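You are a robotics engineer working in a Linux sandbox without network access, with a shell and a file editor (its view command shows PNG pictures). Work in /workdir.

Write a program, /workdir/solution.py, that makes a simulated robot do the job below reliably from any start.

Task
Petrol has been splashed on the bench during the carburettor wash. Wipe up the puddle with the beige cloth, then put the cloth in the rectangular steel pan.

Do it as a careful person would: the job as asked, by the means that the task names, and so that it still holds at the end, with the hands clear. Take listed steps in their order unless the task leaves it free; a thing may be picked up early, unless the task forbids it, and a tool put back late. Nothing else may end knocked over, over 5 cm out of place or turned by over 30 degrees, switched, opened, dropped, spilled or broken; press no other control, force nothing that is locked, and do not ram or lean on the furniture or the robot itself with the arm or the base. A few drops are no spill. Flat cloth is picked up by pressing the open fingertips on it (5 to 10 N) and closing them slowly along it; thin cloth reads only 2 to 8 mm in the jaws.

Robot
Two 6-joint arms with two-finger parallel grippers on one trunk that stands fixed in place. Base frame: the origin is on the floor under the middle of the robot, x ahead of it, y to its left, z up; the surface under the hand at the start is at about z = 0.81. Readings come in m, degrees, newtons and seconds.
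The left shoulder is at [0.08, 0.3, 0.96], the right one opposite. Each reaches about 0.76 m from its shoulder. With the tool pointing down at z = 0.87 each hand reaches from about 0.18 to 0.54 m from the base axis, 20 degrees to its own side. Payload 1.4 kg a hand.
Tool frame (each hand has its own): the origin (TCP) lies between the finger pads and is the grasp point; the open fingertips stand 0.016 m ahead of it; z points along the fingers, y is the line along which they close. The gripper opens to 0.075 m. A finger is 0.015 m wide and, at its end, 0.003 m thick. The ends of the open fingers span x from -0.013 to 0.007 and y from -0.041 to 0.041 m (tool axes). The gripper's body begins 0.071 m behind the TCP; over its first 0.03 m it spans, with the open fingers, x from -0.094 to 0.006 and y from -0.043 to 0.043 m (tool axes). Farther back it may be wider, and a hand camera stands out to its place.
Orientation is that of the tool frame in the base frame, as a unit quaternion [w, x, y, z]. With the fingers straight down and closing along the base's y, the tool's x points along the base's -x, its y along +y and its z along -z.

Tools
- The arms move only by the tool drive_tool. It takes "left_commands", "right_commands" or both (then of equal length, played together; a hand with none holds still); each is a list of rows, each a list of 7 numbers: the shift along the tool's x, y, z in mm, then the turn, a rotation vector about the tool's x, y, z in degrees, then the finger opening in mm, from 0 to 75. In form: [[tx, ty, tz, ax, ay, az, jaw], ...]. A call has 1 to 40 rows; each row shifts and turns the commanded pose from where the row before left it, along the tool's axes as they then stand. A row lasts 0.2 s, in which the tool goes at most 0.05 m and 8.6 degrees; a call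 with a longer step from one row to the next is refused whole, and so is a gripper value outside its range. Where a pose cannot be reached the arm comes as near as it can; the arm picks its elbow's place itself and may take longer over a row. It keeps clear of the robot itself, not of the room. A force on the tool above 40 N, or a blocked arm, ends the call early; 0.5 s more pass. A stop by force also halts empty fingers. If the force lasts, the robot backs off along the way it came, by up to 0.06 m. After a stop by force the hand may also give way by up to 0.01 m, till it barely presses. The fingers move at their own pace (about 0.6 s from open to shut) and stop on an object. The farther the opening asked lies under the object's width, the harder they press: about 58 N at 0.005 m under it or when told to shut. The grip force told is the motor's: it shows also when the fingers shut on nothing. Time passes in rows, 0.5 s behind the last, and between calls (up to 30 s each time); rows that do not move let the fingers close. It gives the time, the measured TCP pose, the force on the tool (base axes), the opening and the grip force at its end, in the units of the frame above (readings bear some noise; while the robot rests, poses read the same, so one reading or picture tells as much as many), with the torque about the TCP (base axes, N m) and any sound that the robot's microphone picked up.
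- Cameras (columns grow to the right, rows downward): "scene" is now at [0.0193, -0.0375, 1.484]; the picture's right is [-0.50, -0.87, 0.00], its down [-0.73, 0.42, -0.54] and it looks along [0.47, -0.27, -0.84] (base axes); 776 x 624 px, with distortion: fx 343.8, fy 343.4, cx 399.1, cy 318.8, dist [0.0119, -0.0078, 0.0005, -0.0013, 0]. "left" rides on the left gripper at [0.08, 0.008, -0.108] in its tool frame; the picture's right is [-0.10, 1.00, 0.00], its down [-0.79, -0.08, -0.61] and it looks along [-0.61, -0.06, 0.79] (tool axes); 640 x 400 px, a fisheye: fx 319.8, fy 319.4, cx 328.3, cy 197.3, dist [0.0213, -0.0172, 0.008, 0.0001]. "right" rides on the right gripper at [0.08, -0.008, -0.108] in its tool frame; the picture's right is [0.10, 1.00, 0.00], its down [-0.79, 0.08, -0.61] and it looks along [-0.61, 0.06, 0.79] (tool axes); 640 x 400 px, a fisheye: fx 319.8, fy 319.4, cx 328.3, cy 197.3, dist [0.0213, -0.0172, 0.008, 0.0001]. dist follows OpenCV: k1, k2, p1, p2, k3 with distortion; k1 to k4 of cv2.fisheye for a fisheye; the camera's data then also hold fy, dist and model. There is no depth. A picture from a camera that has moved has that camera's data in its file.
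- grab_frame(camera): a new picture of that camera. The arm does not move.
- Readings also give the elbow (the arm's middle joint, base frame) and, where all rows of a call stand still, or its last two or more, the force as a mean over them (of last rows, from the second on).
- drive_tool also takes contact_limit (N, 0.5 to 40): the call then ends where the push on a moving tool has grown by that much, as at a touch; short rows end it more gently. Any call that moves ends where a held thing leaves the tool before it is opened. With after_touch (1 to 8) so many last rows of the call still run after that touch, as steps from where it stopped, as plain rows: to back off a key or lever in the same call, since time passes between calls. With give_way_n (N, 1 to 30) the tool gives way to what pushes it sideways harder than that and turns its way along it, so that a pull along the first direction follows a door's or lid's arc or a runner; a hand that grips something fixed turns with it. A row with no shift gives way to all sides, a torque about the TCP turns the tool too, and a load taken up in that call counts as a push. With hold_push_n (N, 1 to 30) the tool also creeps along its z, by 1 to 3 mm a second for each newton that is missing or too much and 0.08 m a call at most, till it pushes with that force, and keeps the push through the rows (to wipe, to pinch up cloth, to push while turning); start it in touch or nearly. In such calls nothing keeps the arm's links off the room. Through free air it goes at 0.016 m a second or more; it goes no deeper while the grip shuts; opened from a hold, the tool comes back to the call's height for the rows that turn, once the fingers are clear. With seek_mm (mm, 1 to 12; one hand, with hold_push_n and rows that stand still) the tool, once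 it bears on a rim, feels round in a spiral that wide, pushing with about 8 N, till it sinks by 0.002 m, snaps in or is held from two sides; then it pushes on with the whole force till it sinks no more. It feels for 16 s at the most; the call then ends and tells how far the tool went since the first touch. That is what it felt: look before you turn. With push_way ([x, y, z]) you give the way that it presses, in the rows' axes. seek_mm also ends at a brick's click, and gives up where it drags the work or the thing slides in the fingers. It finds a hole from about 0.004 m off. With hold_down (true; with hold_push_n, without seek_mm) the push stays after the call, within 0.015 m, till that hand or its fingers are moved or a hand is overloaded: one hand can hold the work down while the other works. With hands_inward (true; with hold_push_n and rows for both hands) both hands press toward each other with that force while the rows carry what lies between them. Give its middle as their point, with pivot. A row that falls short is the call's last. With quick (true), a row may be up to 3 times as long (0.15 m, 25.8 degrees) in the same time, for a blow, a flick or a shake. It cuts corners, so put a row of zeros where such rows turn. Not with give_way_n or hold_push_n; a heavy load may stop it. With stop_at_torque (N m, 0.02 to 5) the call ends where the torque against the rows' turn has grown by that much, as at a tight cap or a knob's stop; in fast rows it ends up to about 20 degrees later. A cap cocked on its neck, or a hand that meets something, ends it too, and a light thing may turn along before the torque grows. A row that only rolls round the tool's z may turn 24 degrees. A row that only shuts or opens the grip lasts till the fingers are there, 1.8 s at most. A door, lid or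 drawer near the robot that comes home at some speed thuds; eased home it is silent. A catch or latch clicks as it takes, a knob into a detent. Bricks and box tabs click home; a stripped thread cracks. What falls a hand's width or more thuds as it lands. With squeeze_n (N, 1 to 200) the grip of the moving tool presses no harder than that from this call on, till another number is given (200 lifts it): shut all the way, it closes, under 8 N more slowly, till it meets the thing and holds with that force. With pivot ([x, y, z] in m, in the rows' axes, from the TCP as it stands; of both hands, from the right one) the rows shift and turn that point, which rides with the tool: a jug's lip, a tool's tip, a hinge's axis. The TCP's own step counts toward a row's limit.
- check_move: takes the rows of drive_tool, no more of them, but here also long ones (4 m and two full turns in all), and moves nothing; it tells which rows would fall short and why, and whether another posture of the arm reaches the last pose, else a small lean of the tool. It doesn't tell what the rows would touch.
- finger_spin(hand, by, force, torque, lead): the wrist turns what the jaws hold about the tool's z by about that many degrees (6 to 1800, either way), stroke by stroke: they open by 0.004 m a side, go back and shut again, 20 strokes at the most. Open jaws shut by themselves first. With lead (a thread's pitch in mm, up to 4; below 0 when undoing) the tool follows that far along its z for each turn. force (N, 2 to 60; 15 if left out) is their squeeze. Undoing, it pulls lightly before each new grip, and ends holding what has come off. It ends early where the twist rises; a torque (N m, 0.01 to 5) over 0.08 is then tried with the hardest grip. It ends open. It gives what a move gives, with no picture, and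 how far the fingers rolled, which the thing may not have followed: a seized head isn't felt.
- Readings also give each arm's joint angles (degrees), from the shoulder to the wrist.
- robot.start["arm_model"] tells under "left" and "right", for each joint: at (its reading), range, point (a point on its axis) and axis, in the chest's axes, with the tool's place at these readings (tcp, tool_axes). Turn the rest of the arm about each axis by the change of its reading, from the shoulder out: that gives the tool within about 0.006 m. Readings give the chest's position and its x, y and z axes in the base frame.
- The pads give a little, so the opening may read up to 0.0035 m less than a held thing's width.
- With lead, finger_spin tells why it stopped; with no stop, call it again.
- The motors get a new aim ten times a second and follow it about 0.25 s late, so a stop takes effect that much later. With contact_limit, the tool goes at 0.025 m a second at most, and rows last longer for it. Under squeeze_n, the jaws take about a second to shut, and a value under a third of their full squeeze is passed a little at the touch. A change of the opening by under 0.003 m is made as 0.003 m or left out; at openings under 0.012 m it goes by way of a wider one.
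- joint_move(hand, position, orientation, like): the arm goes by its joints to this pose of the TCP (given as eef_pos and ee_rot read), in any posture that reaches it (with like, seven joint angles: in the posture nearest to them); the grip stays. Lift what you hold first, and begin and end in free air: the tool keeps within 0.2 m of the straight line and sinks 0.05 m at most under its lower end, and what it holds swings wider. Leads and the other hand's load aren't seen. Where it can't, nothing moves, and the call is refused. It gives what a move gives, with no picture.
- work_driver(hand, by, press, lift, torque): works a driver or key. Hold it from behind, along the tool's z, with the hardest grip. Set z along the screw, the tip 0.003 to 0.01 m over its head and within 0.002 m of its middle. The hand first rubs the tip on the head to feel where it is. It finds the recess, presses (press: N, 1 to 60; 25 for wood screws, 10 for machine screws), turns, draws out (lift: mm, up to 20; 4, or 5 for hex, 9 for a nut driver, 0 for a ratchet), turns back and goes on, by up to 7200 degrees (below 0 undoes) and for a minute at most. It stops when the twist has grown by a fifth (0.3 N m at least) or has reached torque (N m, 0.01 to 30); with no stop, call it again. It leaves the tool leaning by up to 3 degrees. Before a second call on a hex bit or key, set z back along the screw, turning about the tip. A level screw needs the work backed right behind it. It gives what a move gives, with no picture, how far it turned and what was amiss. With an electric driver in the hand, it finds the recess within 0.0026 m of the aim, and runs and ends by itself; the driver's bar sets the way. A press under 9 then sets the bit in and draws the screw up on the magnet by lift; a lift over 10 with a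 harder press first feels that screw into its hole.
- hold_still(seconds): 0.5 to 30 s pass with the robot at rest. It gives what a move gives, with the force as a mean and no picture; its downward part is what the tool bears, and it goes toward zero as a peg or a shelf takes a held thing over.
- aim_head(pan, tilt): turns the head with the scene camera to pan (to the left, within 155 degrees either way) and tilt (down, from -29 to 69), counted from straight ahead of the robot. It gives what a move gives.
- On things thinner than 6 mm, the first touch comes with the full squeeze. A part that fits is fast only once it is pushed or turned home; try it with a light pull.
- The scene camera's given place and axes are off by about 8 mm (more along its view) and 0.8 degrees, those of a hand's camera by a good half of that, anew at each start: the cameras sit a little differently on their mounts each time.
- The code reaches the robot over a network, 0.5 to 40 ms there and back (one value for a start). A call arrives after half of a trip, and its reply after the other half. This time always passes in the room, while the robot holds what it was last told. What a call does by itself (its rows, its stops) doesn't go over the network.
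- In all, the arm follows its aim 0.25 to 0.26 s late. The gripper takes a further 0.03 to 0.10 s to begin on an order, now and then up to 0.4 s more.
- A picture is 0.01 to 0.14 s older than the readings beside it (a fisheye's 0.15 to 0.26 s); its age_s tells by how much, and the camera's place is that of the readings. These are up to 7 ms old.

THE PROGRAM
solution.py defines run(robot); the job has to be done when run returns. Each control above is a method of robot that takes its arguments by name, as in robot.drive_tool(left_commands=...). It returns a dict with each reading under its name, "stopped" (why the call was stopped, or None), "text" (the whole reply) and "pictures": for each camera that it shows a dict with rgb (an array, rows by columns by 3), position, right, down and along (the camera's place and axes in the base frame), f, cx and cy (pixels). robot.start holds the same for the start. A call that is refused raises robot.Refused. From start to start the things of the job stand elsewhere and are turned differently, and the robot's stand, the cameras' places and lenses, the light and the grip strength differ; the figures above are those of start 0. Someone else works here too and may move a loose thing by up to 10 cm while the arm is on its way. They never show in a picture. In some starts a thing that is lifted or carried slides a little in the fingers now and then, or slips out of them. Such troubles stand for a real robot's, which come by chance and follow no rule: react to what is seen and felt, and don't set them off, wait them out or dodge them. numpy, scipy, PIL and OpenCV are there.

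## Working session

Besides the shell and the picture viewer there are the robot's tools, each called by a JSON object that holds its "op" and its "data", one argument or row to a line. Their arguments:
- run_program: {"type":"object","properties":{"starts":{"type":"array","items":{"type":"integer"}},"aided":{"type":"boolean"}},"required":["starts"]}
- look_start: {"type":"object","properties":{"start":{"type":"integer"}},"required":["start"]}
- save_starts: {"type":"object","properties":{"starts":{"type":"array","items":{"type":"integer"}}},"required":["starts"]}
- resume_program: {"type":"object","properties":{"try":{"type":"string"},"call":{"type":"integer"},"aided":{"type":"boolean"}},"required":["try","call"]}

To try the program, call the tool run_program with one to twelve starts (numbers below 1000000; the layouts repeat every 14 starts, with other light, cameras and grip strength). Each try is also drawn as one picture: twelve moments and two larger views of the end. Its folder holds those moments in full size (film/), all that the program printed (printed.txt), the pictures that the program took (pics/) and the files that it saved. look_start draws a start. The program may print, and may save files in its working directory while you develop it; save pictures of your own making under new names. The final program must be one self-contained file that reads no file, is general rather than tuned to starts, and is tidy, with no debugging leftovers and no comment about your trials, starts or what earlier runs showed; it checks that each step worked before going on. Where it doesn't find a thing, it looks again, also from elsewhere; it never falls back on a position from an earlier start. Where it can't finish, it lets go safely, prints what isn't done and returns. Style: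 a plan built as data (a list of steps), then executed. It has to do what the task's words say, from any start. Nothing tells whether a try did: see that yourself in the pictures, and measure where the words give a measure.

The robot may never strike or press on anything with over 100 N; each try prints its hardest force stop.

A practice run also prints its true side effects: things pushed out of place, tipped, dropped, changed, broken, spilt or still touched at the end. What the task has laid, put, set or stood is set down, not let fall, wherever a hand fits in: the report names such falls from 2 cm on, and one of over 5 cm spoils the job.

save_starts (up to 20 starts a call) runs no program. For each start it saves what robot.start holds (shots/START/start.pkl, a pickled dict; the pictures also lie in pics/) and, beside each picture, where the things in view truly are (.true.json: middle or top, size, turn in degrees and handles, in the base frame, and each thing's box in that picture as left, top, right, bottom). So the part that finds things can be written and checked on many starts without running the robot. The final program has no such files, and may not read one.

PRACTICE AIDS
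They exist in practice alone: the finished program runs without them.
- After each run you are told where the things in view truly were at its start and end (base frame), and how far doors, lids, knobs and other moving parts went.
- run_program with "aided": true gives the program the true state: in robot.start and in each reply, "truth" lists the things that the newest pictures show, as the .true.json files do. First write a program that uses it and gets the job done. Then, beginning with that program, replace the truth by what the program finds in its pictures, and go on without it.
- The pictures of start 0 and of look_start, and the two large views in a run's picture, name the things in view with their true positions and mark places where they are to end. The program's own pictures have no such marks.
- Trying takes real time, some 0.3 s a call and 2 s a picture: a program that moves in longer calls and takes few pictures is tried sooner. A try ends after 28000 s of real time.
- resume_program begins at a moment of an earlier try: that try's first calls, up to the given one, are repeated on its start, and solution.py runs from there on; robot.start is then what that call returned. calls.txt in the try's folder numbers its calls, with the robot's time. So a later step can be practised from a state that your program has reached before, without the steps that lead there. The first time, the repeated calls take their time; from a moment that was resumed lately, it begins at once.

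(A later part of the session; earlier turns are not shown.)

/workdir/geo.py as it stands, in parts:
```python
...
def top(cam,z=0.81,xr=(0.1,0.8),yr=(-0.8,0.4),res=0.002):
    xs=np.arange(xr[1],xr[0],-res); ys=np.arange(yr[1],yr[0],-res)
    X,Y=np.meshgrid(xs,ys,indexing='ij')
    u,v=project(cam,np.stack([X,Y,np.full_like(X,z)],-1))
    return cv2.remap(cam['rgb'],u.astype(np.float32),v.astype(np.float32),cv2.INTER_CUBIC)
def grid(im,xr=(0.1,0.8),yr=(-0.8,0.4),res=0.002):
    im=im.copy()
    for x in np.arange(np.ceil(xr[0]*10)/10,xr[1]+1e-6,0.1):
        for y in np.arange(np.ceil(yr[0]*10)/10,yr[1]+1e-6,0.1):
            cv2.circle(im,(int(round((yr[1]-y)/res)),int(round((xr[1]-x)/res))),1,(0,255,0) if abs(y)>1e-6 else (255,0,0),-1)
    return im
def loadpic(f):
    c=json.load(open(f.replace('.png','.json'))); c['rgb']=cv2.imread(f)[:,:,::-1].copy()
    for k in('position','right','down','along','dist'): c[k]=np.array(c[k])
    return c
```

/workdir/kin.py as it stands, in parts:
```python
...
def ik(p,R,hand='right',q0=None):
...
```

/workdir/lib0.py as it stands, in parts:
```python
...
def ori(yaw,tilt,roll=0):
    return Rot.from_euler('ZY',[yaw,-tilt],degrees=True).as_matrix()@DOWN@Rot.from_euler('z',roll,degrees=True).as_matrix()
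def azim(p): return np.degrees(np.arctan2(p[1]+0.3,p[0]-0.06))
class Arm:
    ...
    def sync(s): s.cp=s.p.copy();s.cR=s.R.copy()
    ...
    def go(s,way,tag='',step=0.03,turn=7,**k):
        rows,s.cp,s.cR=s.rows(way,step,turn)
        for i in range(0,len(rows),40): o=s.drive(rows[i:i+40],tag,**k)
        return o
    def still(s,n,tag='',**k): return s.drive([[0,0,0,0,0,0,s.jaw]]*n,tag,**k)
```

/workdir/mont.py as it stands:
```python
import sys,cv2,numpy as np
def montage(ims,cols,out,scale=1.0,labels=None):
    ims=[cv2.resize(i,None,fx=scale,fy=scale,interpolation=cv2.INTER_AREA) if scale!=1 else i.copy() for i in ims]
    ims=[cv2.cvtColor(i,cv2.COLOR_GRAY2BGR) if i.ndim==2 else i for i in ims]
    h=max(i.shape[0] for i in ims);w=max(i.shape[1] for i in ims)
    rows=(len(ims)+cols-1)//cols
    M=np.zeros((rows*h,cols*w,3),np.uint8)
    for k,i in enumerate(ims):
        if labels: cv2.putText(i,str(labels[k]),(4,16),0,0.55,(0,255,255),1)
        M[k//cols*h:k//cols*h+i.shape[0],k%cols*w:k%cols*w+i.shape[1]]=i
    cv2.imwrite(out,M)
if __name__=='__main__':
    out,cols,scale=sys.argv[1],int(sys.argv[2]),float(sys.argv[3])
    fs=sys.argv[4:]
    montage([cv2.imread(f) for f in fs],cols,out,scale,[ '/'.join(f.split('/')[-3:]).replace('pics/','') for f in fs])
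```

View /workdir/viz/a.png

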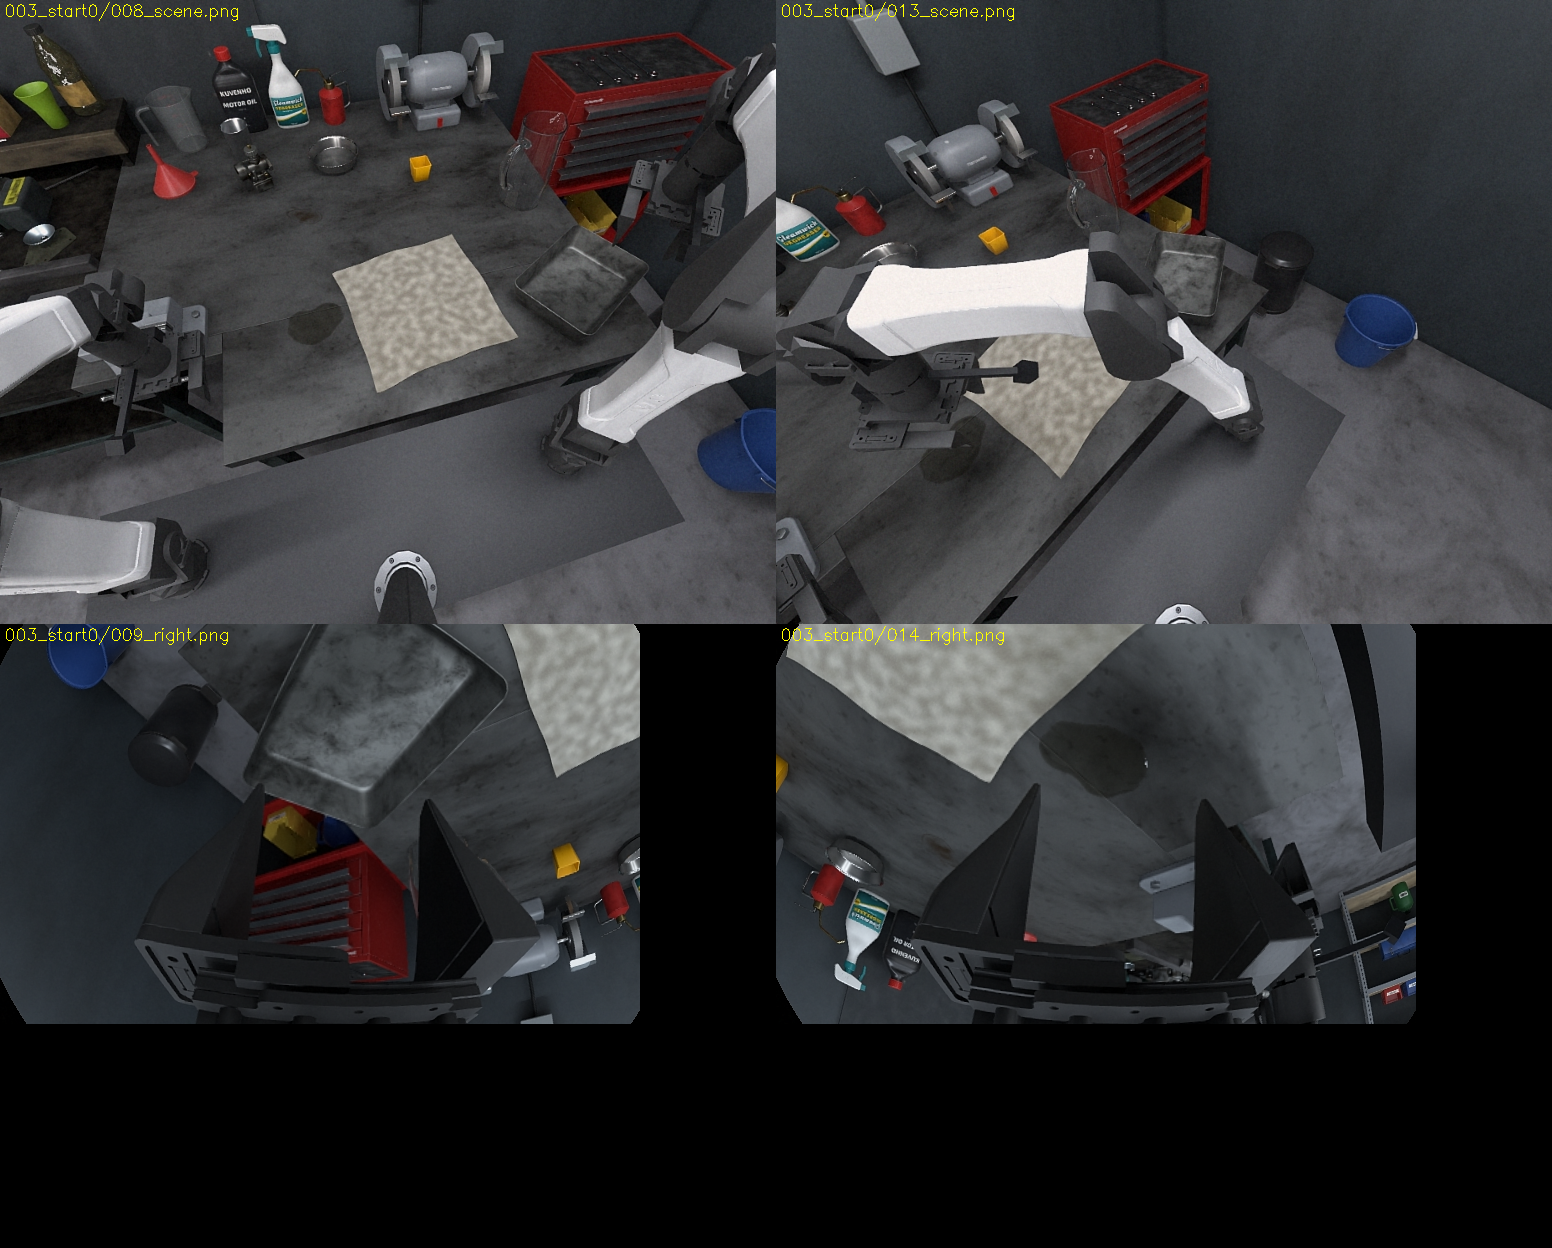

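View /workdir/viz/b.png

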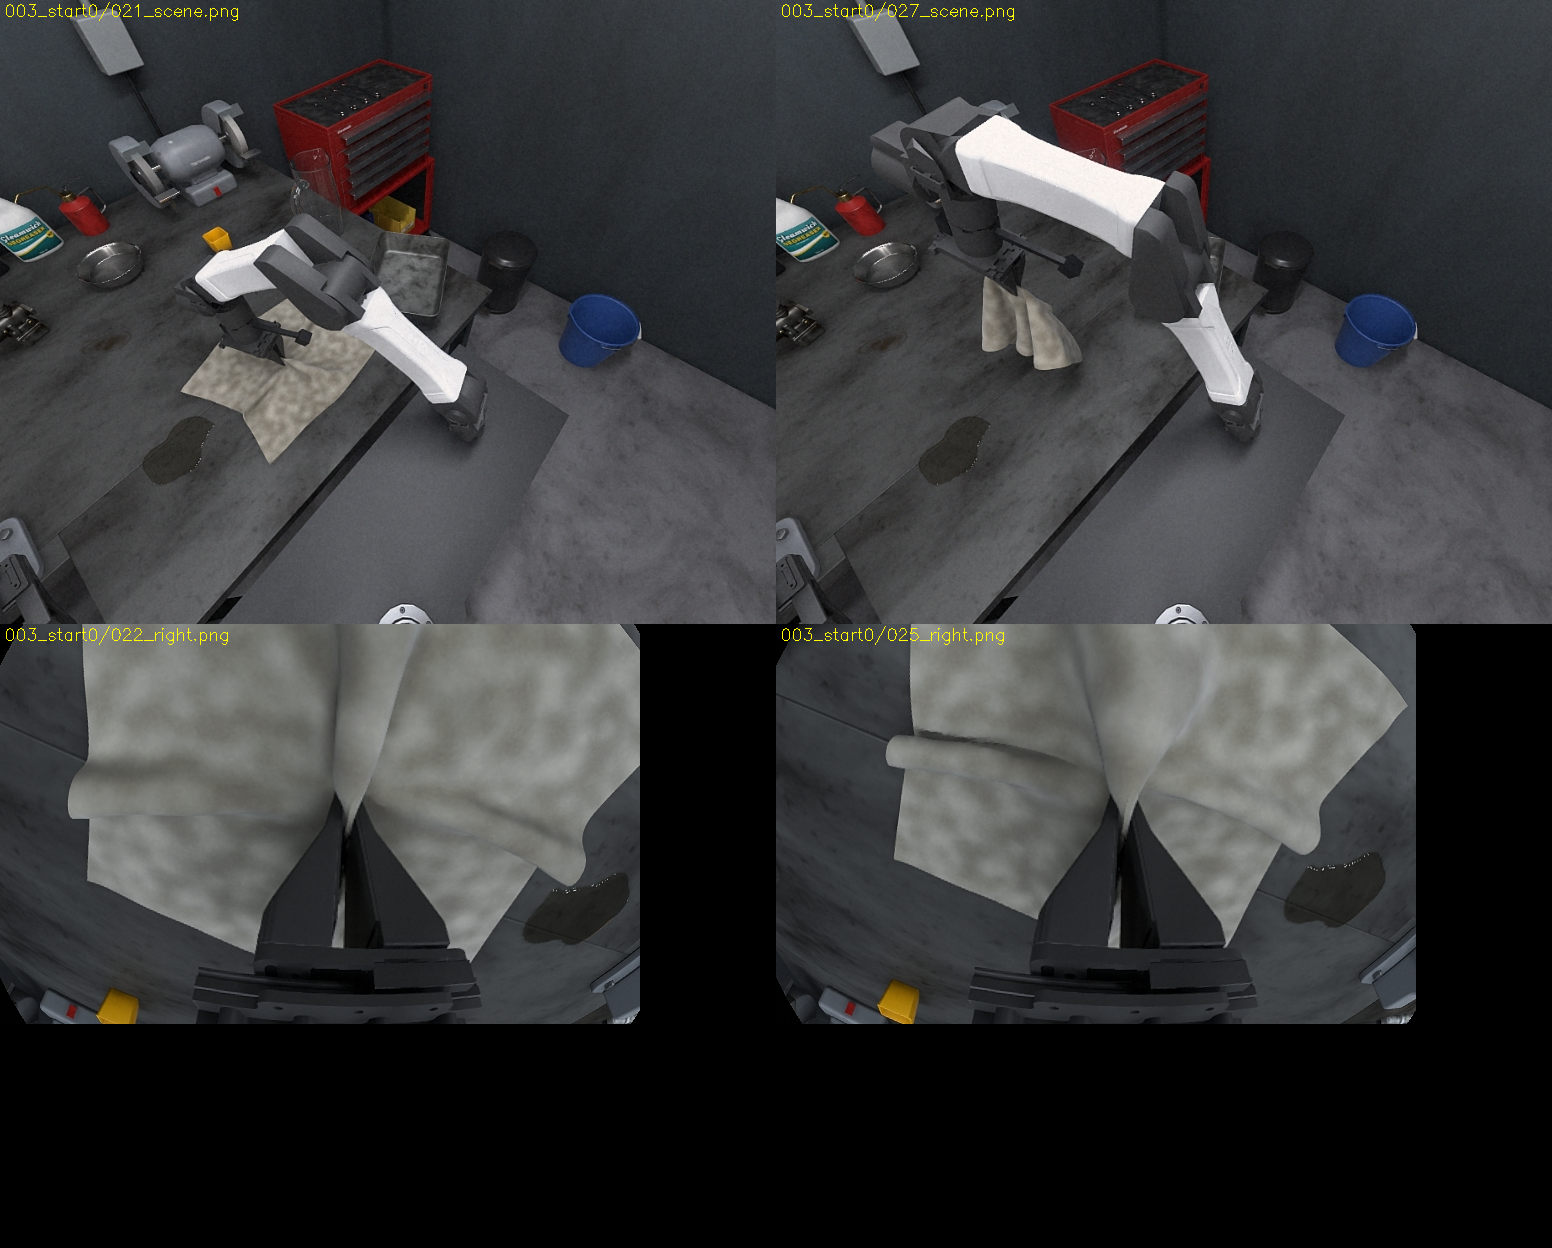

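```bash
cd /workdir; cat > e2.py <<'E'
def run(robot):
    a=Arm(robot,'right')
    l=Arm(robot,'left')
    l.go([((0.30,0.30,0.98),ori(0,5)),((0.22,0.42,1.0),ori(35,5))],'park')
    a.go([(a.p+[0,0,0.06],None)],'lift')
    a.sync()
    robot.aim_head(pan=-10,tilt=60)
    R=ori(42,25,0)
    a.go([((0.36,-0.06,0.86),R)],'over')
    a.go([((0.36,-0.06,0.80),R)],'touch',step=0.004,contact_limit=5)
    a.sync()
    robot.grab_frame(camera='scene');robot.grab_frame(camera='right')
    a.go([((0.36,0.14,a.p[2]),R)],'wipe',step=0.015,hold_push_n=6,push_way=list(map(float,R.T@[0,0,-1])))
    robot.grab_frame(camera='scene');robot.grab_frame(camera='right')
    a.sync()
    a.go([(a.p+[0,0,0.06],None)],'lift')
    a.sync()
    a.go([((0.34,0.08,1.10),ori(50,40)),((0.38,-0.2,1.10),ori(20,25))],'lift')
    robot.grab_frame(camera='scene');robot.grab_frame(camera='right')
E
cat lib0.py e2.py > solution.py
```

```text
(no output)
```

{"op": "resume_program", "data": {
  "try": "003_start0",
  "call": 16,
  "aided": true
}}

```text
start 0: the program ran to its end; ended at 50 s after 14 calls; force stops 0; side effects: white rag is still touched; picture: runs/004_start0/film.png
truly, at the start (base frame, m): microfibre cloth middle [0.441, -0.171, 0.813], its own corners [[0.254, -0.026, 0.816], [0.296, -0.347, 0.813], [0.617, -0.31, 0.817], [0.575, 0.01, 0.813]], 100% lying open; steel drain pan middle [0.379, -0.521, 0.84], turned -61.0 degrees; vice screw bar middle [0.367, 0.385, 0.856], turned to 0.0 degrees (shut 0.0, open 200.0); vice jaw middle [0.442, 0.385, 0.88], slid to 0.0 (shut 0.0, open 0.08); water jug middle [0.699, -0.52, 0.915], turned 110.0 degrees
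truly, at the end (base frame, m): microfibre cloth middle [0.396, -0.196, 0.996], its own corners [[0.366, -0.203, 0.864], [0.338, -0.247, 0.878], [0.462, -0.217, 0.913], [0.485, -0.179, 0.925]], 16% lying open; steel drain pan middle [0.379, -0.521, 0.84], turned -61.0 degrees; vice screw bar middle [0.367, 0.385, 0.856], turned to 0.0 degrees (shut 0.0, open 200.0); vice jaw middle [0.442, 0.385, 0.88], slid to 0.0 (shut 0.0, open 0.08)
truly, parts that move: vice screw bar turns from 0 (shut) to 200 (open) degrees: 0 at the start, 0 to 0 on the way, 0 at the end; vice jaw slides from 0 (shut) to 80 (open) mm: 0 at the start, 0 to 0 on the way, 0 at the end
[park] t=35.0 rows=9 {} p=[0.2203 0.4193 0.9971] err=[ 0.3 -0.7 -2.9] rot=[0.2 0.6 0.2] F=[ 0.6 -0.9 -0.9] w=0.0751 q=[-36.2, -10.3, 0.0, 109.5, 76.2, 90.3, -1.0] stop=None real=13.1
      ["left joints allow a turn about the tool's z of: [120.0, -130.0]"]
[lift] t=36.2 rows=3 {} p=[ 0.4365 -0.172   0.8531] err=[ -5.6  -1.6 -34. ] rot=[-0.9  2.1  0.1] F=[ 1.4  0.2 -2.6] w=0.0043 q=[18.9, 43.5, 0.0, 73.7, 64.0, 90.2, -0.2] stop=None real=6.5
      ["right joints allow a turn about the tool's z of: [120.0, -120.0]"]
[over] t=39.2 rows=5 {} p=[ 0.3642 -0.0626  0.8673] err=[ 4.2 -2.6  7.3] rot=[ 0.  -0.5 -1.9] F=[3.7 2.3 1.1] w=0.0043 q=[37.9, 16.6, 0.0, 112.9, 25.0, 89.2, -2.2] stop=None real=9.7
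      ["right joints allow a turn about the tool's z of: [120.0, -120.0]"]
[touch] t=41.8 rows=15 {'contact_limit': 5} p=[ 0.3668 -0.0591  0.8418] err=[ 6.8  0.9 41.8] rot=[ 1.  -1.5 -2.1] F=[-1.8 -0.5  0.1] w=0.0043 q=[38.0, 19.3, 0.0, 116.3, 17.7, 89.3, -1.8] stop=stopped in row 10 (right hand): the force on the tool changed by as much as was asked; the commanded pose now lies on the row's line, as far along as the tool got real=20.0
      ["right joints allow a turn about the tool's z of: [120.0, -120.0]", "stopped in row 10 (right hand): the force on the tool changed by as much as was asked; the commanded pose now lies on the row's line, as far along as the tool got"]
[wipe] t=45.2 rows=14 {'hold_push_n': 6, 'push_way': [0.4226182617406994, 0.0, 0.9063077870366498]} p=[0.3679 0.1455 0.8394] err=[ 7.9  5.5 -2.4] rot=[ 2.2 -3.5  0.6] F=[-1.8 -7.3  5.5] w=0.0043 q=[56.7, 49.5, 0.0, 67.9, 34.3, 97.5, 12.0] stop=None real=32.0
      ["right joints allow a turn about the tool's z of: [100.0, -130.0]"]
[lift] t=46.1 rows=2 {} p=[0.3594 0.1394 0.8747] err=[ -8.5  -6.1 -24.7] rot=[-2.6  2.9  0.4] F=[-3.3 -7.7 -2.2] w=0.0043 q=[56.8, 49.3, 0.0, 59.1, 47.1, 96.5, 12.2] stop=None real=8.7
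      ["right joints allow a turn about the tool's z of: [100.0, -130.0]"]
[lift] t=50.3 rows=18 {} p=[ 0.3858 -0.1928  1.0895] err=[  5.8   7.2 -10.5] rot=[-0.6  1.7  1.8] F=[-4.   0.2 -5.5] w=0.0043 q=[17.9, 8.9, 0.0, 69.8, 78.3, 88.4, -3.6] stop=None real=26.8
      ["right joints allow a turn about the tool's z of: [120.0, -120.0]"]
```

```bash
cd /workdir; ls runs/004_start0/pics/*png; python3 mont.py viz/a.png 3 0.8 $(ls runs/004_start0/pics/*scene.png | tail -3) $(ls runs/004_start0/pics/*right.png | tail -3)
```

```text
runs/004_start0/pics/028_scene.png
runs/004_start0/pics/029_right.png
runs/004_start0/pics/031_scene.png
runs/004_start0/pics/032_right.png
runs/004_start0/pics/036_scene.png
runs/004_start0/pics/037_right.png
```

View /workdir/viz/a.png

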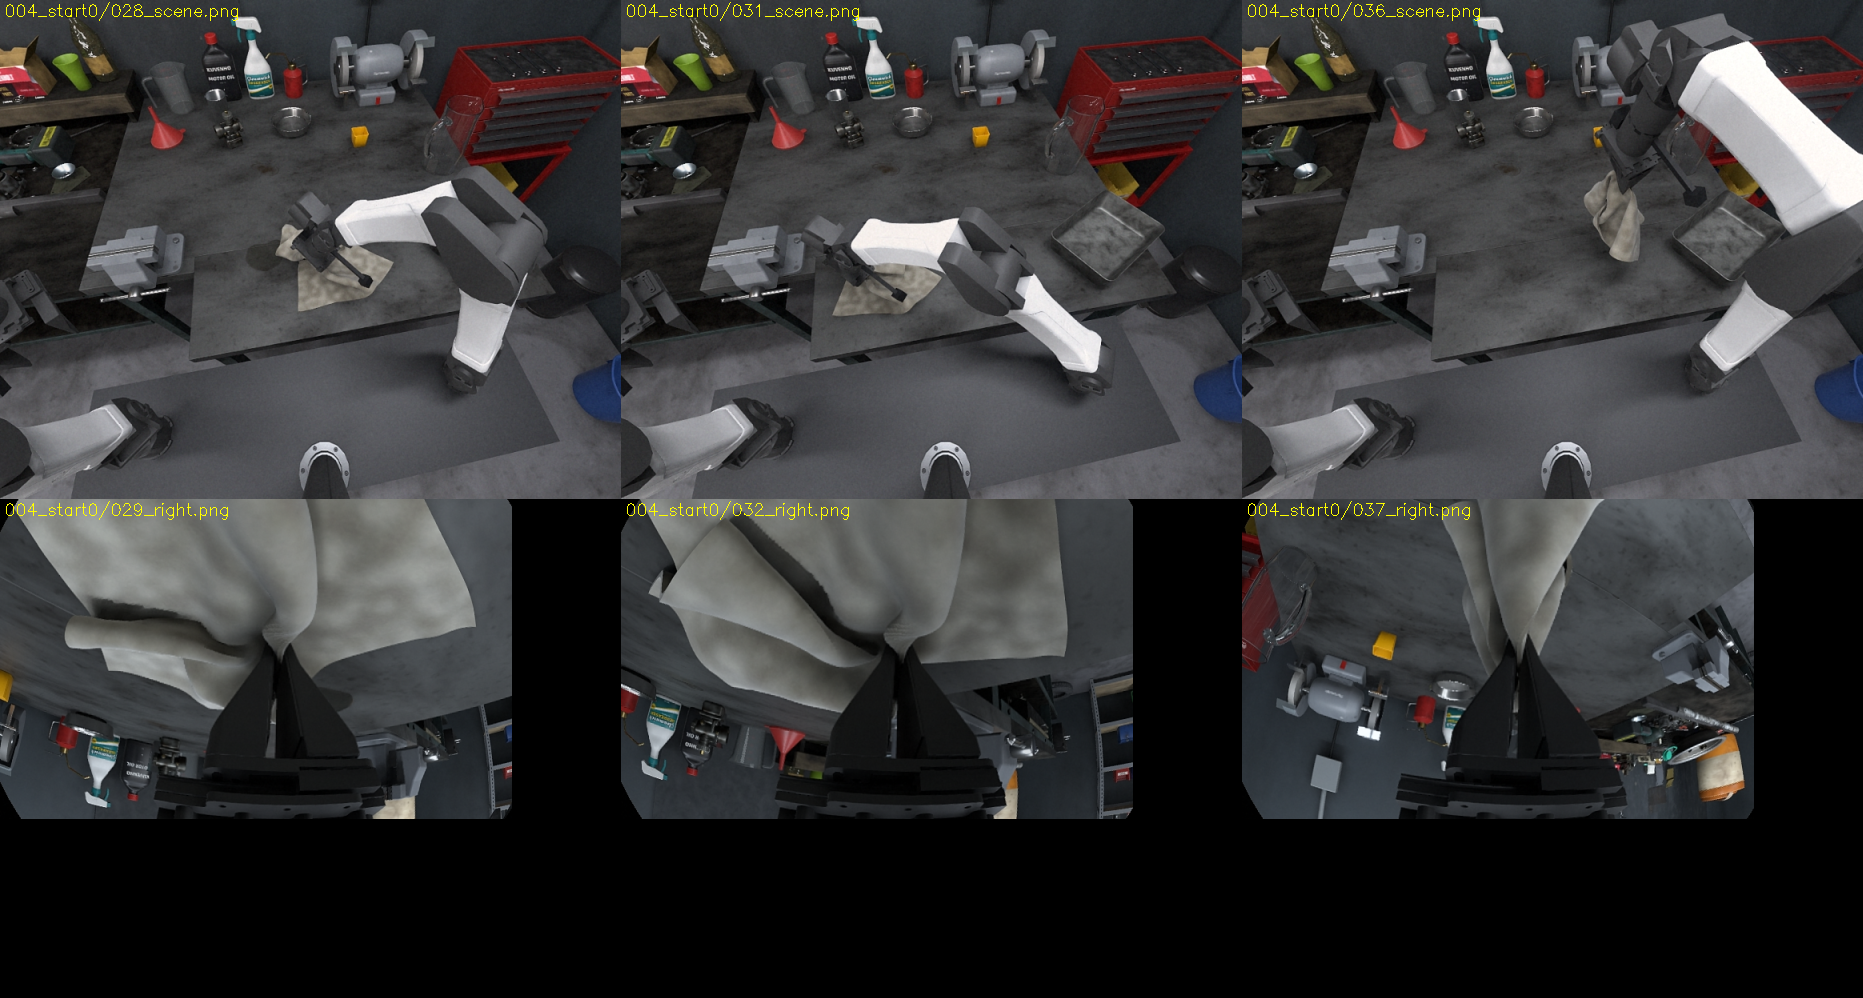

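```bash
cd /workdir; python3 -c "
from geo import *; from mont import montage
ims=[]
F=['runs/003_start0/pics/008_scene.png','runs/004_start0/pics/028_scene.png','runs/004_start0/pics/036_scene.png','runs/003_start0/pics/027_scene.png','runs/003_start0/pics/028_right.png','runs/004_start0/pics/037_right.png']
for f in F:
    c=loadpic(f); k=dict(xr=(0.25,0.6),yr=(-0.15,0.25),res=0.0008)
    ims.append(grid(np.clip(top(c,**k)*2.,0,255).astype(np.uint8),**k)[:,:,::-1].copy())
montage(ims,3,'viz/a.png',1,[f[5:] for f in F])
"
```

```text
(no output)
```

View /workdir/viz/a.png

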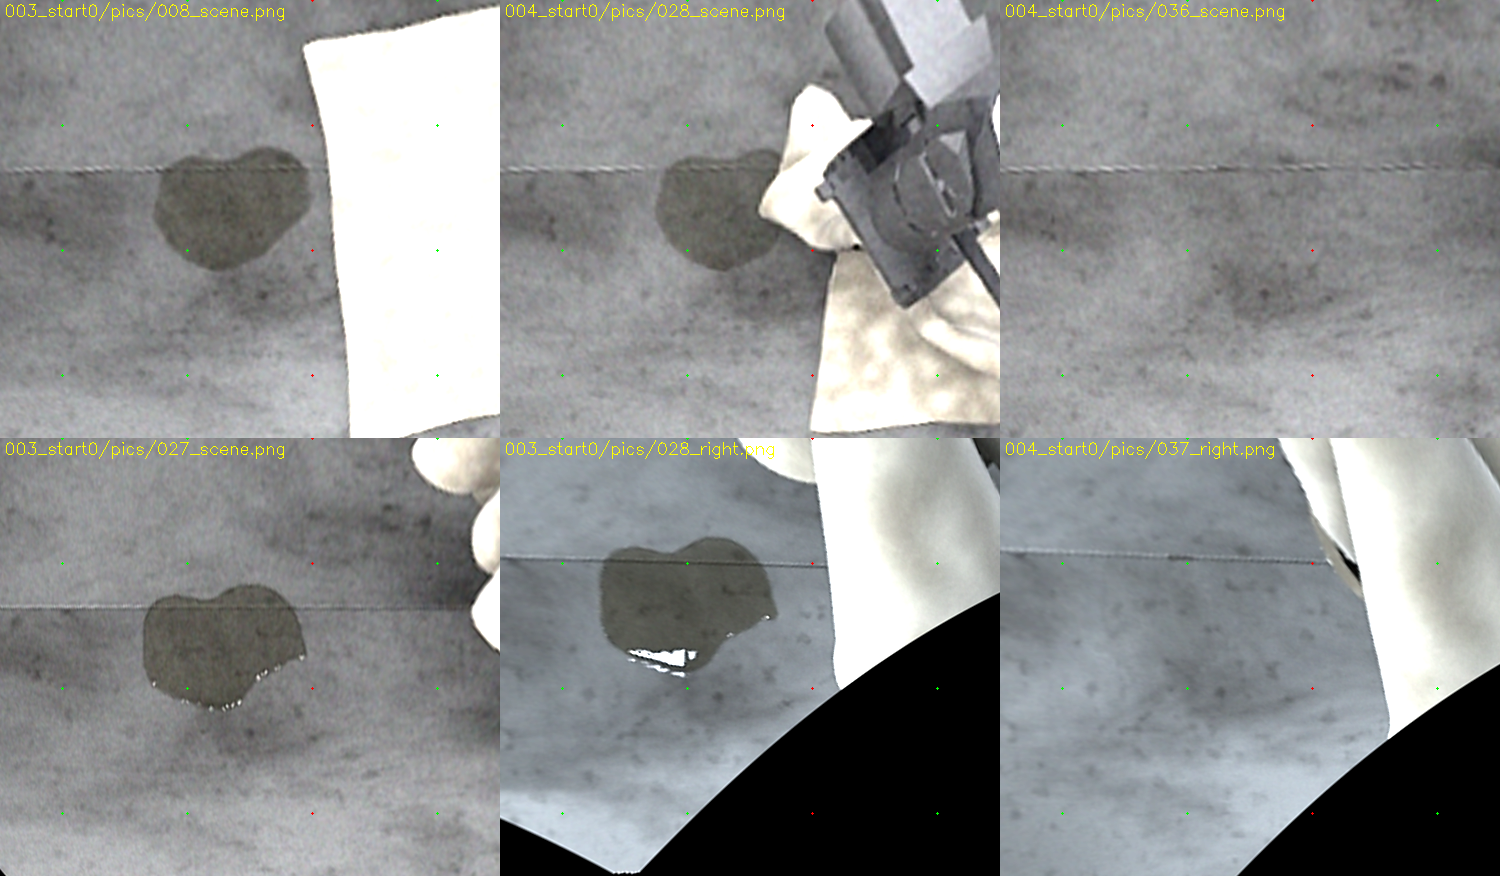

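```bash
cd /workdir; cat runs/004_start0/calls.txt | tail -8; python3 -c "
from kin import *
np.set_printoptions(precision=1,suppress=True)
for p in [(0.2,-0.55),(0.38,-0.53),(0.29,-0.53),(0.48,-0.55),(0.31,-0.46),(0.36,-0.15)]:
  for z in (1.08,1.14,1.2,1.26):
    yaw=np.degrees(np.arctan2(p[1]+0.3,p[0]-0.06))
    print(p,z,'r=%.3f yaw %.0f'%(np.hypot(p[1]+0.3,p[0]-0.06),yaw),end=' | ')
    for roll in (0,):
      for tilt in range(0,95,5):
        q,e=ik(np.r_[p,z],ori(yaw,tilt,roll))
        if e<1e-3 and q[3]>20: print('roll',roll,'tilt',tilt,q,end=' | ');break
    print()
"
cat > e3.py <<'E'
def run(robot):
    a=Arm(robot,'right')
    robot.aim_head(pan=-35,tilt=58)
    c=(0.379,-0.521)
    a.go([((0.38,-0.3,1.14),ori(0,35)),((*c,1.14),ori(azim(c),35))],'carry')
    robot.grab_frame(camera='scene');robot.grab_frame(camera='right')
    a.go([((*c,1.02),ori(azim(c),20))],'lower',step=0.02)
    robot.grab_frame(camera='scene');robot.grab_frame(camera='right')
    a.go([((*c,0.93),ori(azim(c),10))],'lower',step=0.02)
    robot.grab_frame(camera='scene');robot.grab_frame(camera='right')
    a.go([((*c,0.86),ori(azim(c),10))],'lower',step=0.02)
    robot.grab_frame(camera='scene');robot.grab_frame(camera='right')
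    a.jaw=40
    a.still(1,'open')
    a.go([((*c,1.05),ori(azim(c),20)),((0.2,-0.55,1.08),ori(-61,20))],'up',step=0.03)
    o=robot.grab_frame(camera='scene');robot.grab_frame(camera='right')
    print(o['truth'])
E
cat lib0.py e3.py > solution.py
```

```text
23 41.8 s grab_frame
24 45.2 s drive_tool
25 45.2 s grab_frame
26 45.2 s grab_frame
27 46.1 s drive_tool
28 50.3 s drive_tool
29 50.3 s grab_frame
30 50.3 s grab_frame
(0.2, -0.55) 1.08 r=0.287 yaw -61 | roll 0 tilt 15 [-60.8   3.3   0.   77.1  84.6  90.   -0. ] | 
(0.2, -0.55) 1.14 r=0.287 yaw -61 | roll 0 tilt 25 [-60.8   0.5   0.   66.3  88.   90.   -0. ] | 
(0.2, -0.55) 1.2 r=0.287 yaw -61 | roll 0 tilt 40 [-60.8  -4.6   0.   59.8  84.8  90.   -0. ] | 
(0.2, -0.55) 1.26 r=0.287 yaw -61 | roll 0 tilt 55 [-60.8  -8.8   0.   55.   78.8  90.   -0. ] | 
(0.38, -0.53) 1.08 r=0.394 yaw -36 | roll 0 tilt 20 [-35.7  25.2   0.   49.6  85.2  90.   -0. ] | 
(0.38, -0.53) 1.14 r=0.394 yaw -36 | roll 0 tilt 30 [-35.7  22.9   0.   39.4  87.7  90.   -0. ] | 
(0.38, -0.53) 1.2 r=0.394 yaw -36 | roll 0 tilt 45 [-35.7  13.9   0.   42.7  78.3  90.   -0. ] | 
(0.38, -0.53) 1.26 r=0.394 yaw -36 | roll 0 tilt 55 [-35.7  19.7   0.   20.8  84.5  90.   -0. ] | 
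(0.29, -0.53) 1.08 r=0.325 yaw -45 | roll 0 tilt 15 [-45.   12.4   0.   66.7  86.   90.   -0. ] | 
(0.29, -0.53) 1.14 r=0.325 yaw -45 | roll 0 tilt 30 [-45.    3.9   0.   64.3  81.8  90.   -0. ] | 
(0.29, -0.53) 1.2 r=0.325 yaw -45 | roll 0 tilt 40 [-45.    3.8   0.   51.5  84.7  90.   -0. ] | 
(0.29, -0.53) 1.26 r=0.325 yaw -45 | roll 0 tilt 55 [-45.   -1.3   0.   48.8  77.6  90.   -0. ] | 
(0.48, -0.55) 1.08 r=0.489 yaw -31 | roll 0 tilt 35 [-30.8  33.7   0.   41.1  70.3  90.   -0. ] | 
(0.48, -0.55) 1.14 r=0.489 yaw -31 | roll 0 tilt 45 [-30.8  28.7   0.   38.8  67.6  90.   -0. ] | 
(0.48, -0.55) 1.2 r=0.489 yaw -31 | roll 0 tilt 55 [-30.8  26.6   0.   32.3  66.1  90.   -0. ] | 
(0.48, -0.55) 1.26 r=0.489 yaw -31 | roll 0 tilt 70 [-30.8  15.6   0.   46.   48.4  90.   -0. ] | 
(0.31, -0.46) 1.08 r=0.297 yaw -33 | roll 0 tilt 15 [-32.6   5.6   0.   74.6  84.8  90.   -0. ] | 
(0.31, -0.46) 1.14 r=0.297 yaw -33 | roll 0 tilt 30 [-32.6  -2.3   0.   70.6  81.7  90.   -0. ] | 
(0.31, -0.46) 1.2 r=0.297 yaw -33 | roll 0 tilt 40 [-32.6  -2.5   0.   57.9  84.6  90.   -0. ] | 
(0.31, -0.46) 1.26 r=0.297 yaw -33 | roll 0 tilt 55 [-32.6  -6.9   0.   53.6  78.3  90.   -0. ] | 
(0.36, -0.15) 1.08 r=0.335 yaw 27 | roll 0 tilt 15 [26.6 14.9  0.  63.4 86.7 90.  -0. ] | 
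(0.36, -0.15) 1.14 r=0.335 yaw 27 | roll 0 tilt 30 [26.6  6.3  0.  61.7 82.1 90.  -0. ] | 
(0.36, -0.15) 1.2 r=0.335 yaw 27 | roll 0 tilt 40 [26.6  6.2  0.  48.7 85.1 90.  -0. ] | 
(0.36, -0.15) 1.26 r=0.335 yaw 27 | roll 0 tilt 55 [26.6  0.8  0.  46.6 77.5 90.  -0. ] | 
```

{"op": "resume_program", "data": {
  "try": "004_start0",
  "call": 28,
  "aided": true
}}

```text
start 0: the program ran to its end; ended at 64 s after 17 calls; force stops 0; side effects: none; picture: runs/005_start0/film.png
truly, at the start (base frame, m): microfibre cloth middle [0.441, -0.171, 0.813], its own corners [[0.254, -0.026, 0.816], [0.296, -0.347, 0.813], [0.617, -0.31, 0.817], [0.575, 0.01, 0.813]], 100% lying open; steel drain pan middle [0.379, -0.521, 0.84], turned -61.0 degrees; vice screw bar middle [0.367, 0.385, 0.856], turned to 0.0 degrees (shut 0.0, open 200.0); vice jaw middle [0.442, 0.385, 0.88], slid to 0.0 (shut 0.0, open 0.08); water jug middle [0.699, -0.52, 0.915], turned 110.0 degrees
truly, at the end (base frame, m): microfibre cloth middle [0.382, -0.515, 0.84], its own corners [[0.344, -0.505, 0.817], [0.272, -0.494, 0.818], [0.382, -0.632, 0.821], [0.441, -0.584, 0.817]], 23% lying open; steel drain pan middle [0.379, -0.521, 0.84], turned -61.0 degrees; vice screw bar middle [0.367, 0.385, 0.856], turned to 0.0 degrees (shut 0.0, open 200.0); vice jaw middle [0.442, 0.385, 0.88], slid to 0.0 (shut 0.0, open 0.08)
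truly, parts that move: vice screw bar turns from 0 (shut) to 200 (open) degrees: 0 at the start, 0 to 0 on the way, 0 at the end; vice jaw slides from 0 (shut) to 80 (open) mm: 0 at the start, 0 to 0 on the way, 0 at the end
[carry] t=54.5 rows=12 {} p=[ 0.3727 -0.5212  1.1394] err=[-6.3 -0.2 -0.6] rot=[ 0.6 -0.9  1. ] F=[-4.5  4.3 -8. ] w=0.0043 q=[-36.1, 11.2, 0.0, 58.4, 75.0, 87.8, -1.4] stop=None real=17.6
      ["right joints allow a turn about the tool's z of: [120.0, -120.0]"]
[lower] t=56.4 rows=6 {} p=[ 0.3735 -0.5231  1.0251] err=[-5.5 -2.1  5.1] rot=[ 0.5 -1.4  0. ] F=[-3.9  2.3 -1.9] w=0.0043 q=[-36.1, 16.1, 0.0, 75.8, 67.1, 88.3, -0.9] stop=None real=9.2
      ["right joints allow a turn about the tool's z of: [120.0, -120.0]"]
[lower] t=58.0 rows=5 {} p=[ 0.3762 -0.5236  0.938 ] err=[-2.8 -2.6  8. ] rot=[ 0.1 -1.6 -0. ] F=[-0.1 -0.8  1.2] w=0.0043 q=[-35.7, 25.0, 0.0, 82.5, 61.1, 88.8, -0.8] stop=None real=8.0
      ["right joints allow a turn about the tool's z of: [120.0, -120.0]"]
[lower] t=59.4 rows=4 {} p=[ 0.3779 -0.5242  0.8684] err=[-1.1 -3.2  8.4] rot=[ 0.1 -1.7 -0.1] F=[-0.7 -0.2  2.9] w=0.0043 q=[-35.6, 28.4, 0.0, 93.8, 46.4, 88.9, -0.7] stop=None real=7.2
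      ["right joints allow a turn about the tool's z of: [120.0, -120.0]"]
[open] t=60.4 rows=1 {} p=[ 0.3784 -0.5237  0.8681] err=[-0.6 -2.7  8.1] rot=[ 0.1 -1.7 -0.4] F=[-1.   0.8  1.6] w=0.0403 q=[-35.5, 28.4, 0.0, 93.8, 46.4, 88.8, -0.2] stop=None real=4.6
      ["right joints allow a turn about the tool's z of: [120.0, -120.0]"]
[up] t=63.7 rows=14 {} p=[ 0.1967 -0.5515  1.0791] err=[-3.3 -1.5 -0.9] rot=[ 0.4 -0.9 -0.8] F=[ 1.5 -0.7 -0.5] w=0.0403 q=[-62.1, -1.8, 0.0, 83.2, 78.5, 89.0, 0.1] stop=None real=7.1
      ["right joints allow a turn about the tool's z of: [120.0, -120.0]"]
[{'name': 'microfibre cloth', 'centre': [0.382, -0.515, 0.84], 'corners': [[0.469, -0.555, 0.822], [0.382, -0.435, 0.817], [0.272, -0.494, 0.818], [0.382, -0.632, 0.821]], 'top_z': 0.891, 'own_corners': [[0.344, -0.505, 0.817], [0.272, -0.494, 0.818], [0.382, -0.632, 0.821], [0.441, -0.584, 0.817]], 'lies_open': 0.23}, {'name': 'steel drain pan', 'centre': [0.379, -0.521, 0.84], 'size': [0.26, 0.19, 0.06], 'yaw': -61.0, 'tilt': 0, 'foot_top_z': [0.81, 0.87]}, {'name': 'vice screw bar', 'centre': [0.367, 0.385, 0.856], 'handles': [[0.365, 0.385, 0.856]], 'moves': 'turns', 'axis': [-1.0, 0.0, 0.0], 'pivot': [0.383, 0.385, 0.856], 'now': 0.0, 'shut_open': [0.0, 200.0]}, {'name': 'vice jaw', 'centre': [0.442, 0.385, 0.88], 'moves': 'slides', 'axis': [-1.0, 0.0, 0.0], 'now': 0.0, 'shut_open': [0.0, 0.08]}]
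```

```bash
cd /workdir; python3 mont.py viz/a.png 3 0.8 $(ls runs/005_start0/pics/*scene.png | tail -5) $(ls runs/005_start0/pics/*right.png | tail -5 | head -4)
```

```text
(no output)
```

View /workdir/viz/a.png

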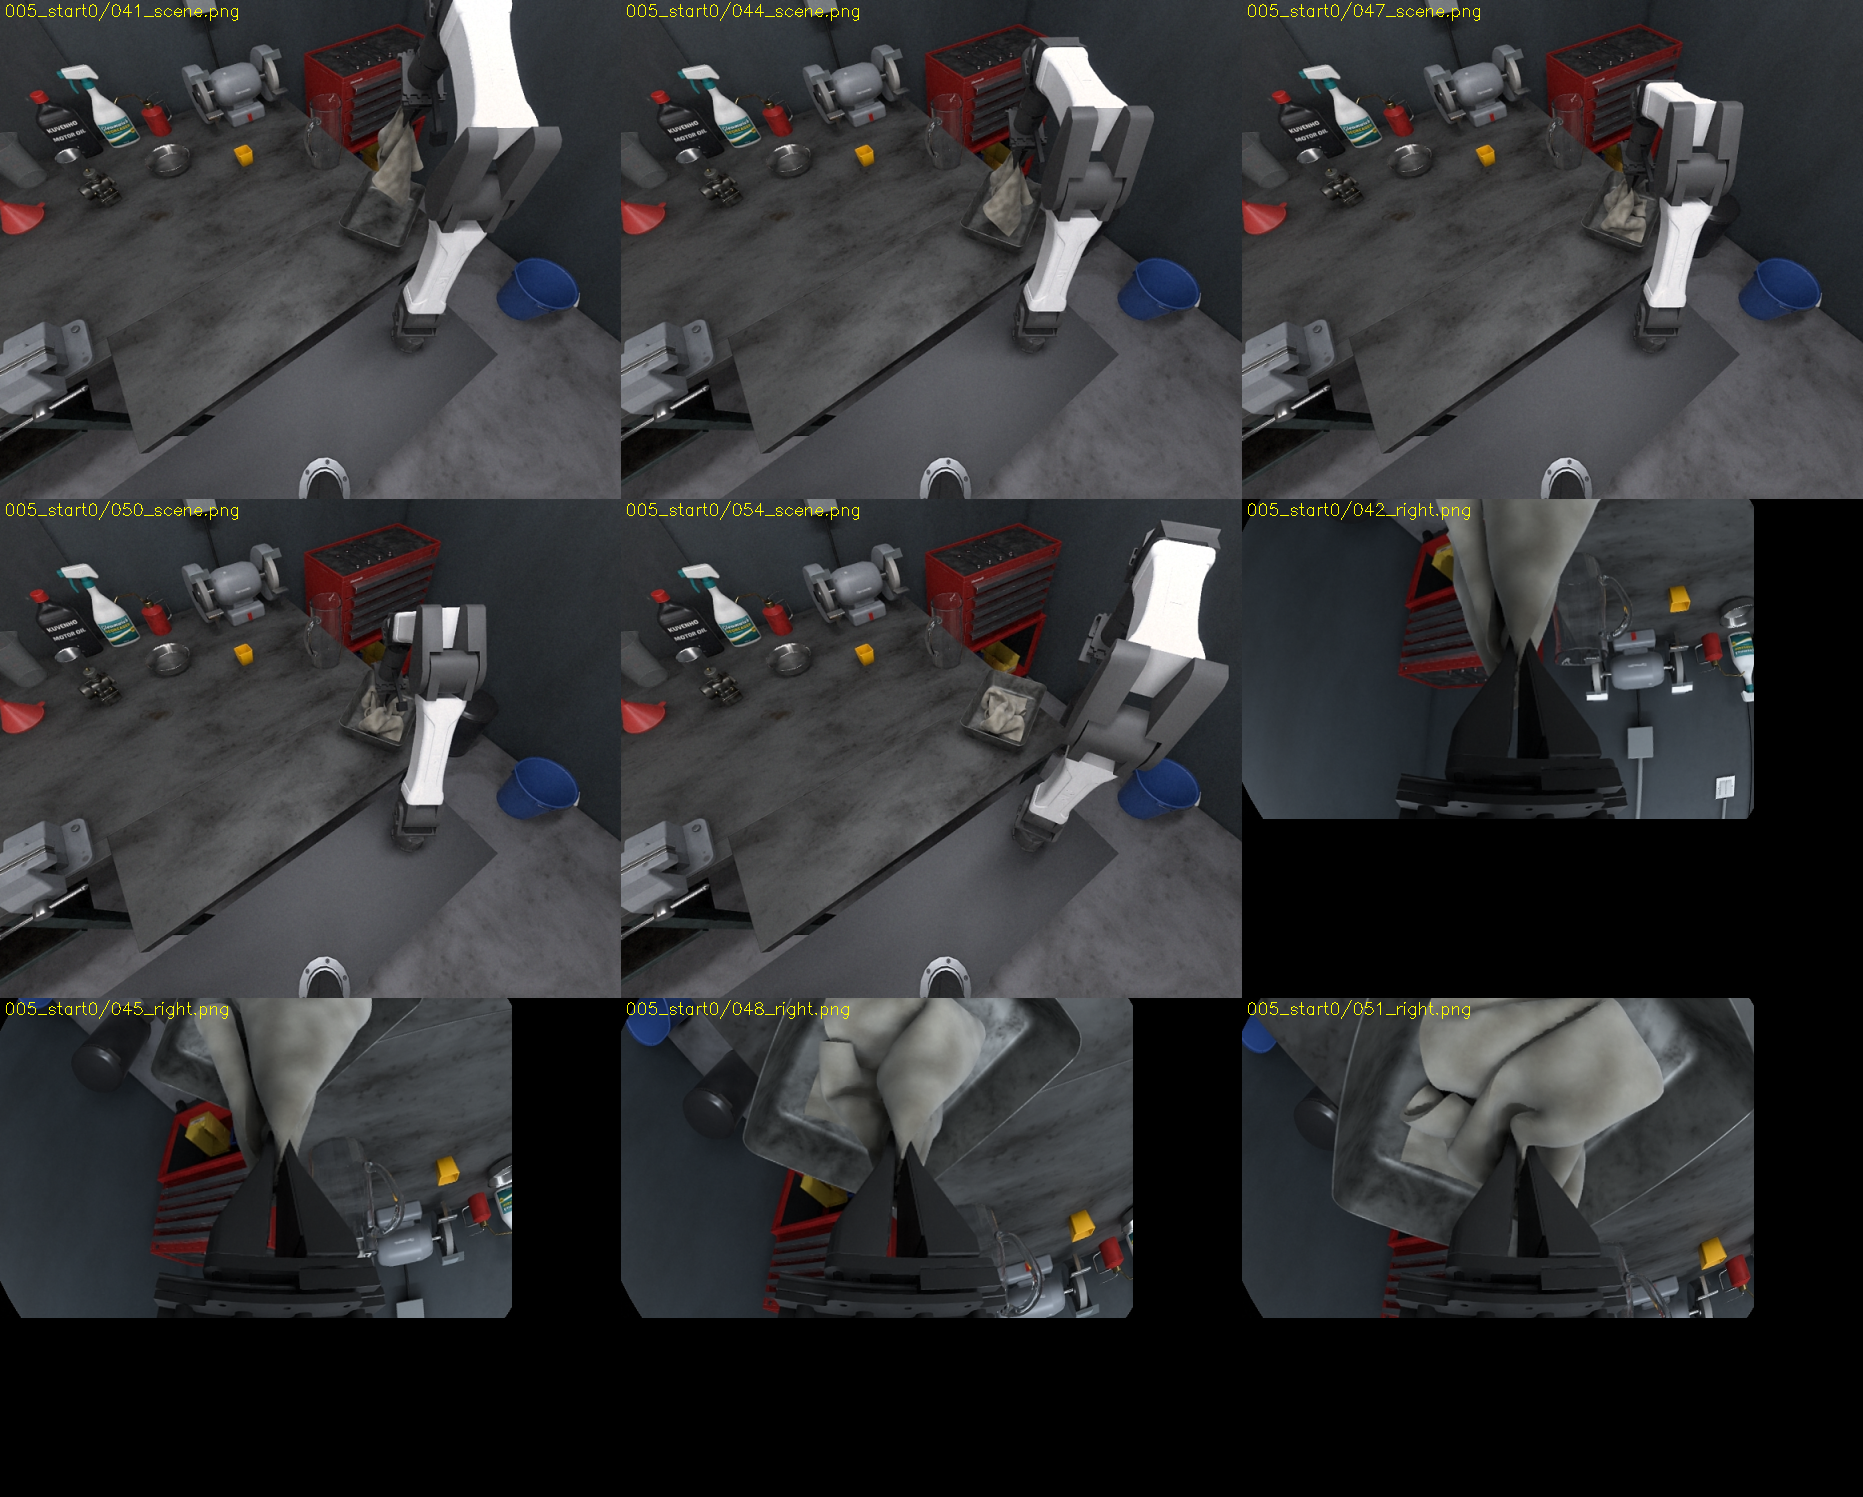

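```bash
cd /workdir; cat > e4.py <<'E'
def run(robot):
    import builtins
    global print
    P=builtins.print
    print=lambda *a,**k:None
    D={'start':robot.start}
    a=Arm(robot,'right');l=Arm(robot,'left')
    def snap(n,cam='scene'):
        o=robot.grab_frame(camera=cam); D[n]={**a.o,**o}; return o
    def tr(o,n): return [t for t in o['truth'] if n in t['name']][0]
    l.go([((0.28,0.30,0.98),ori(0,5)),((0.22,0.42,1.0),ori(35,5))],'park')
    a.go([((0.34,-0.3,1.06),ori(0,15)),((0.28,-0.47,1.08),ori(-38,20)),((0.2,-0.55,1.08),ori(-61,20))])
    robot.aim_head(pan=-25,tilt=60)
    o=snap('look')
    P(list(o.keys()))
    c=tr(o,'cloth')['centre'][:2]; p=tr(o,'pan')['centre'][:2]
    robot.aim_head(pan=-10,tilt=66)
    snap('look2')
    robot.aim_head(pan=-25,tilt=60)
    a.go([((0.34,-0.3,1.06),ori(0,15)),((*c,0.98),ori(azim(c),5)),((*c,0.87),ori(azim(c),0))])
    o=snap('cloth');snap('cloth_hand','right')
    a.go([((*c,0.98),ori(azim(c),5)),((0.34,-0.3,1.14),ori(0,30)),((*p,1.14),ori(azim(p),35))])
    snap('pan')
    pickle.dump(D,open('data.pkl','wb'))
E
cat lib0.py e4.py > solution.py
```

```text
(no output)
```

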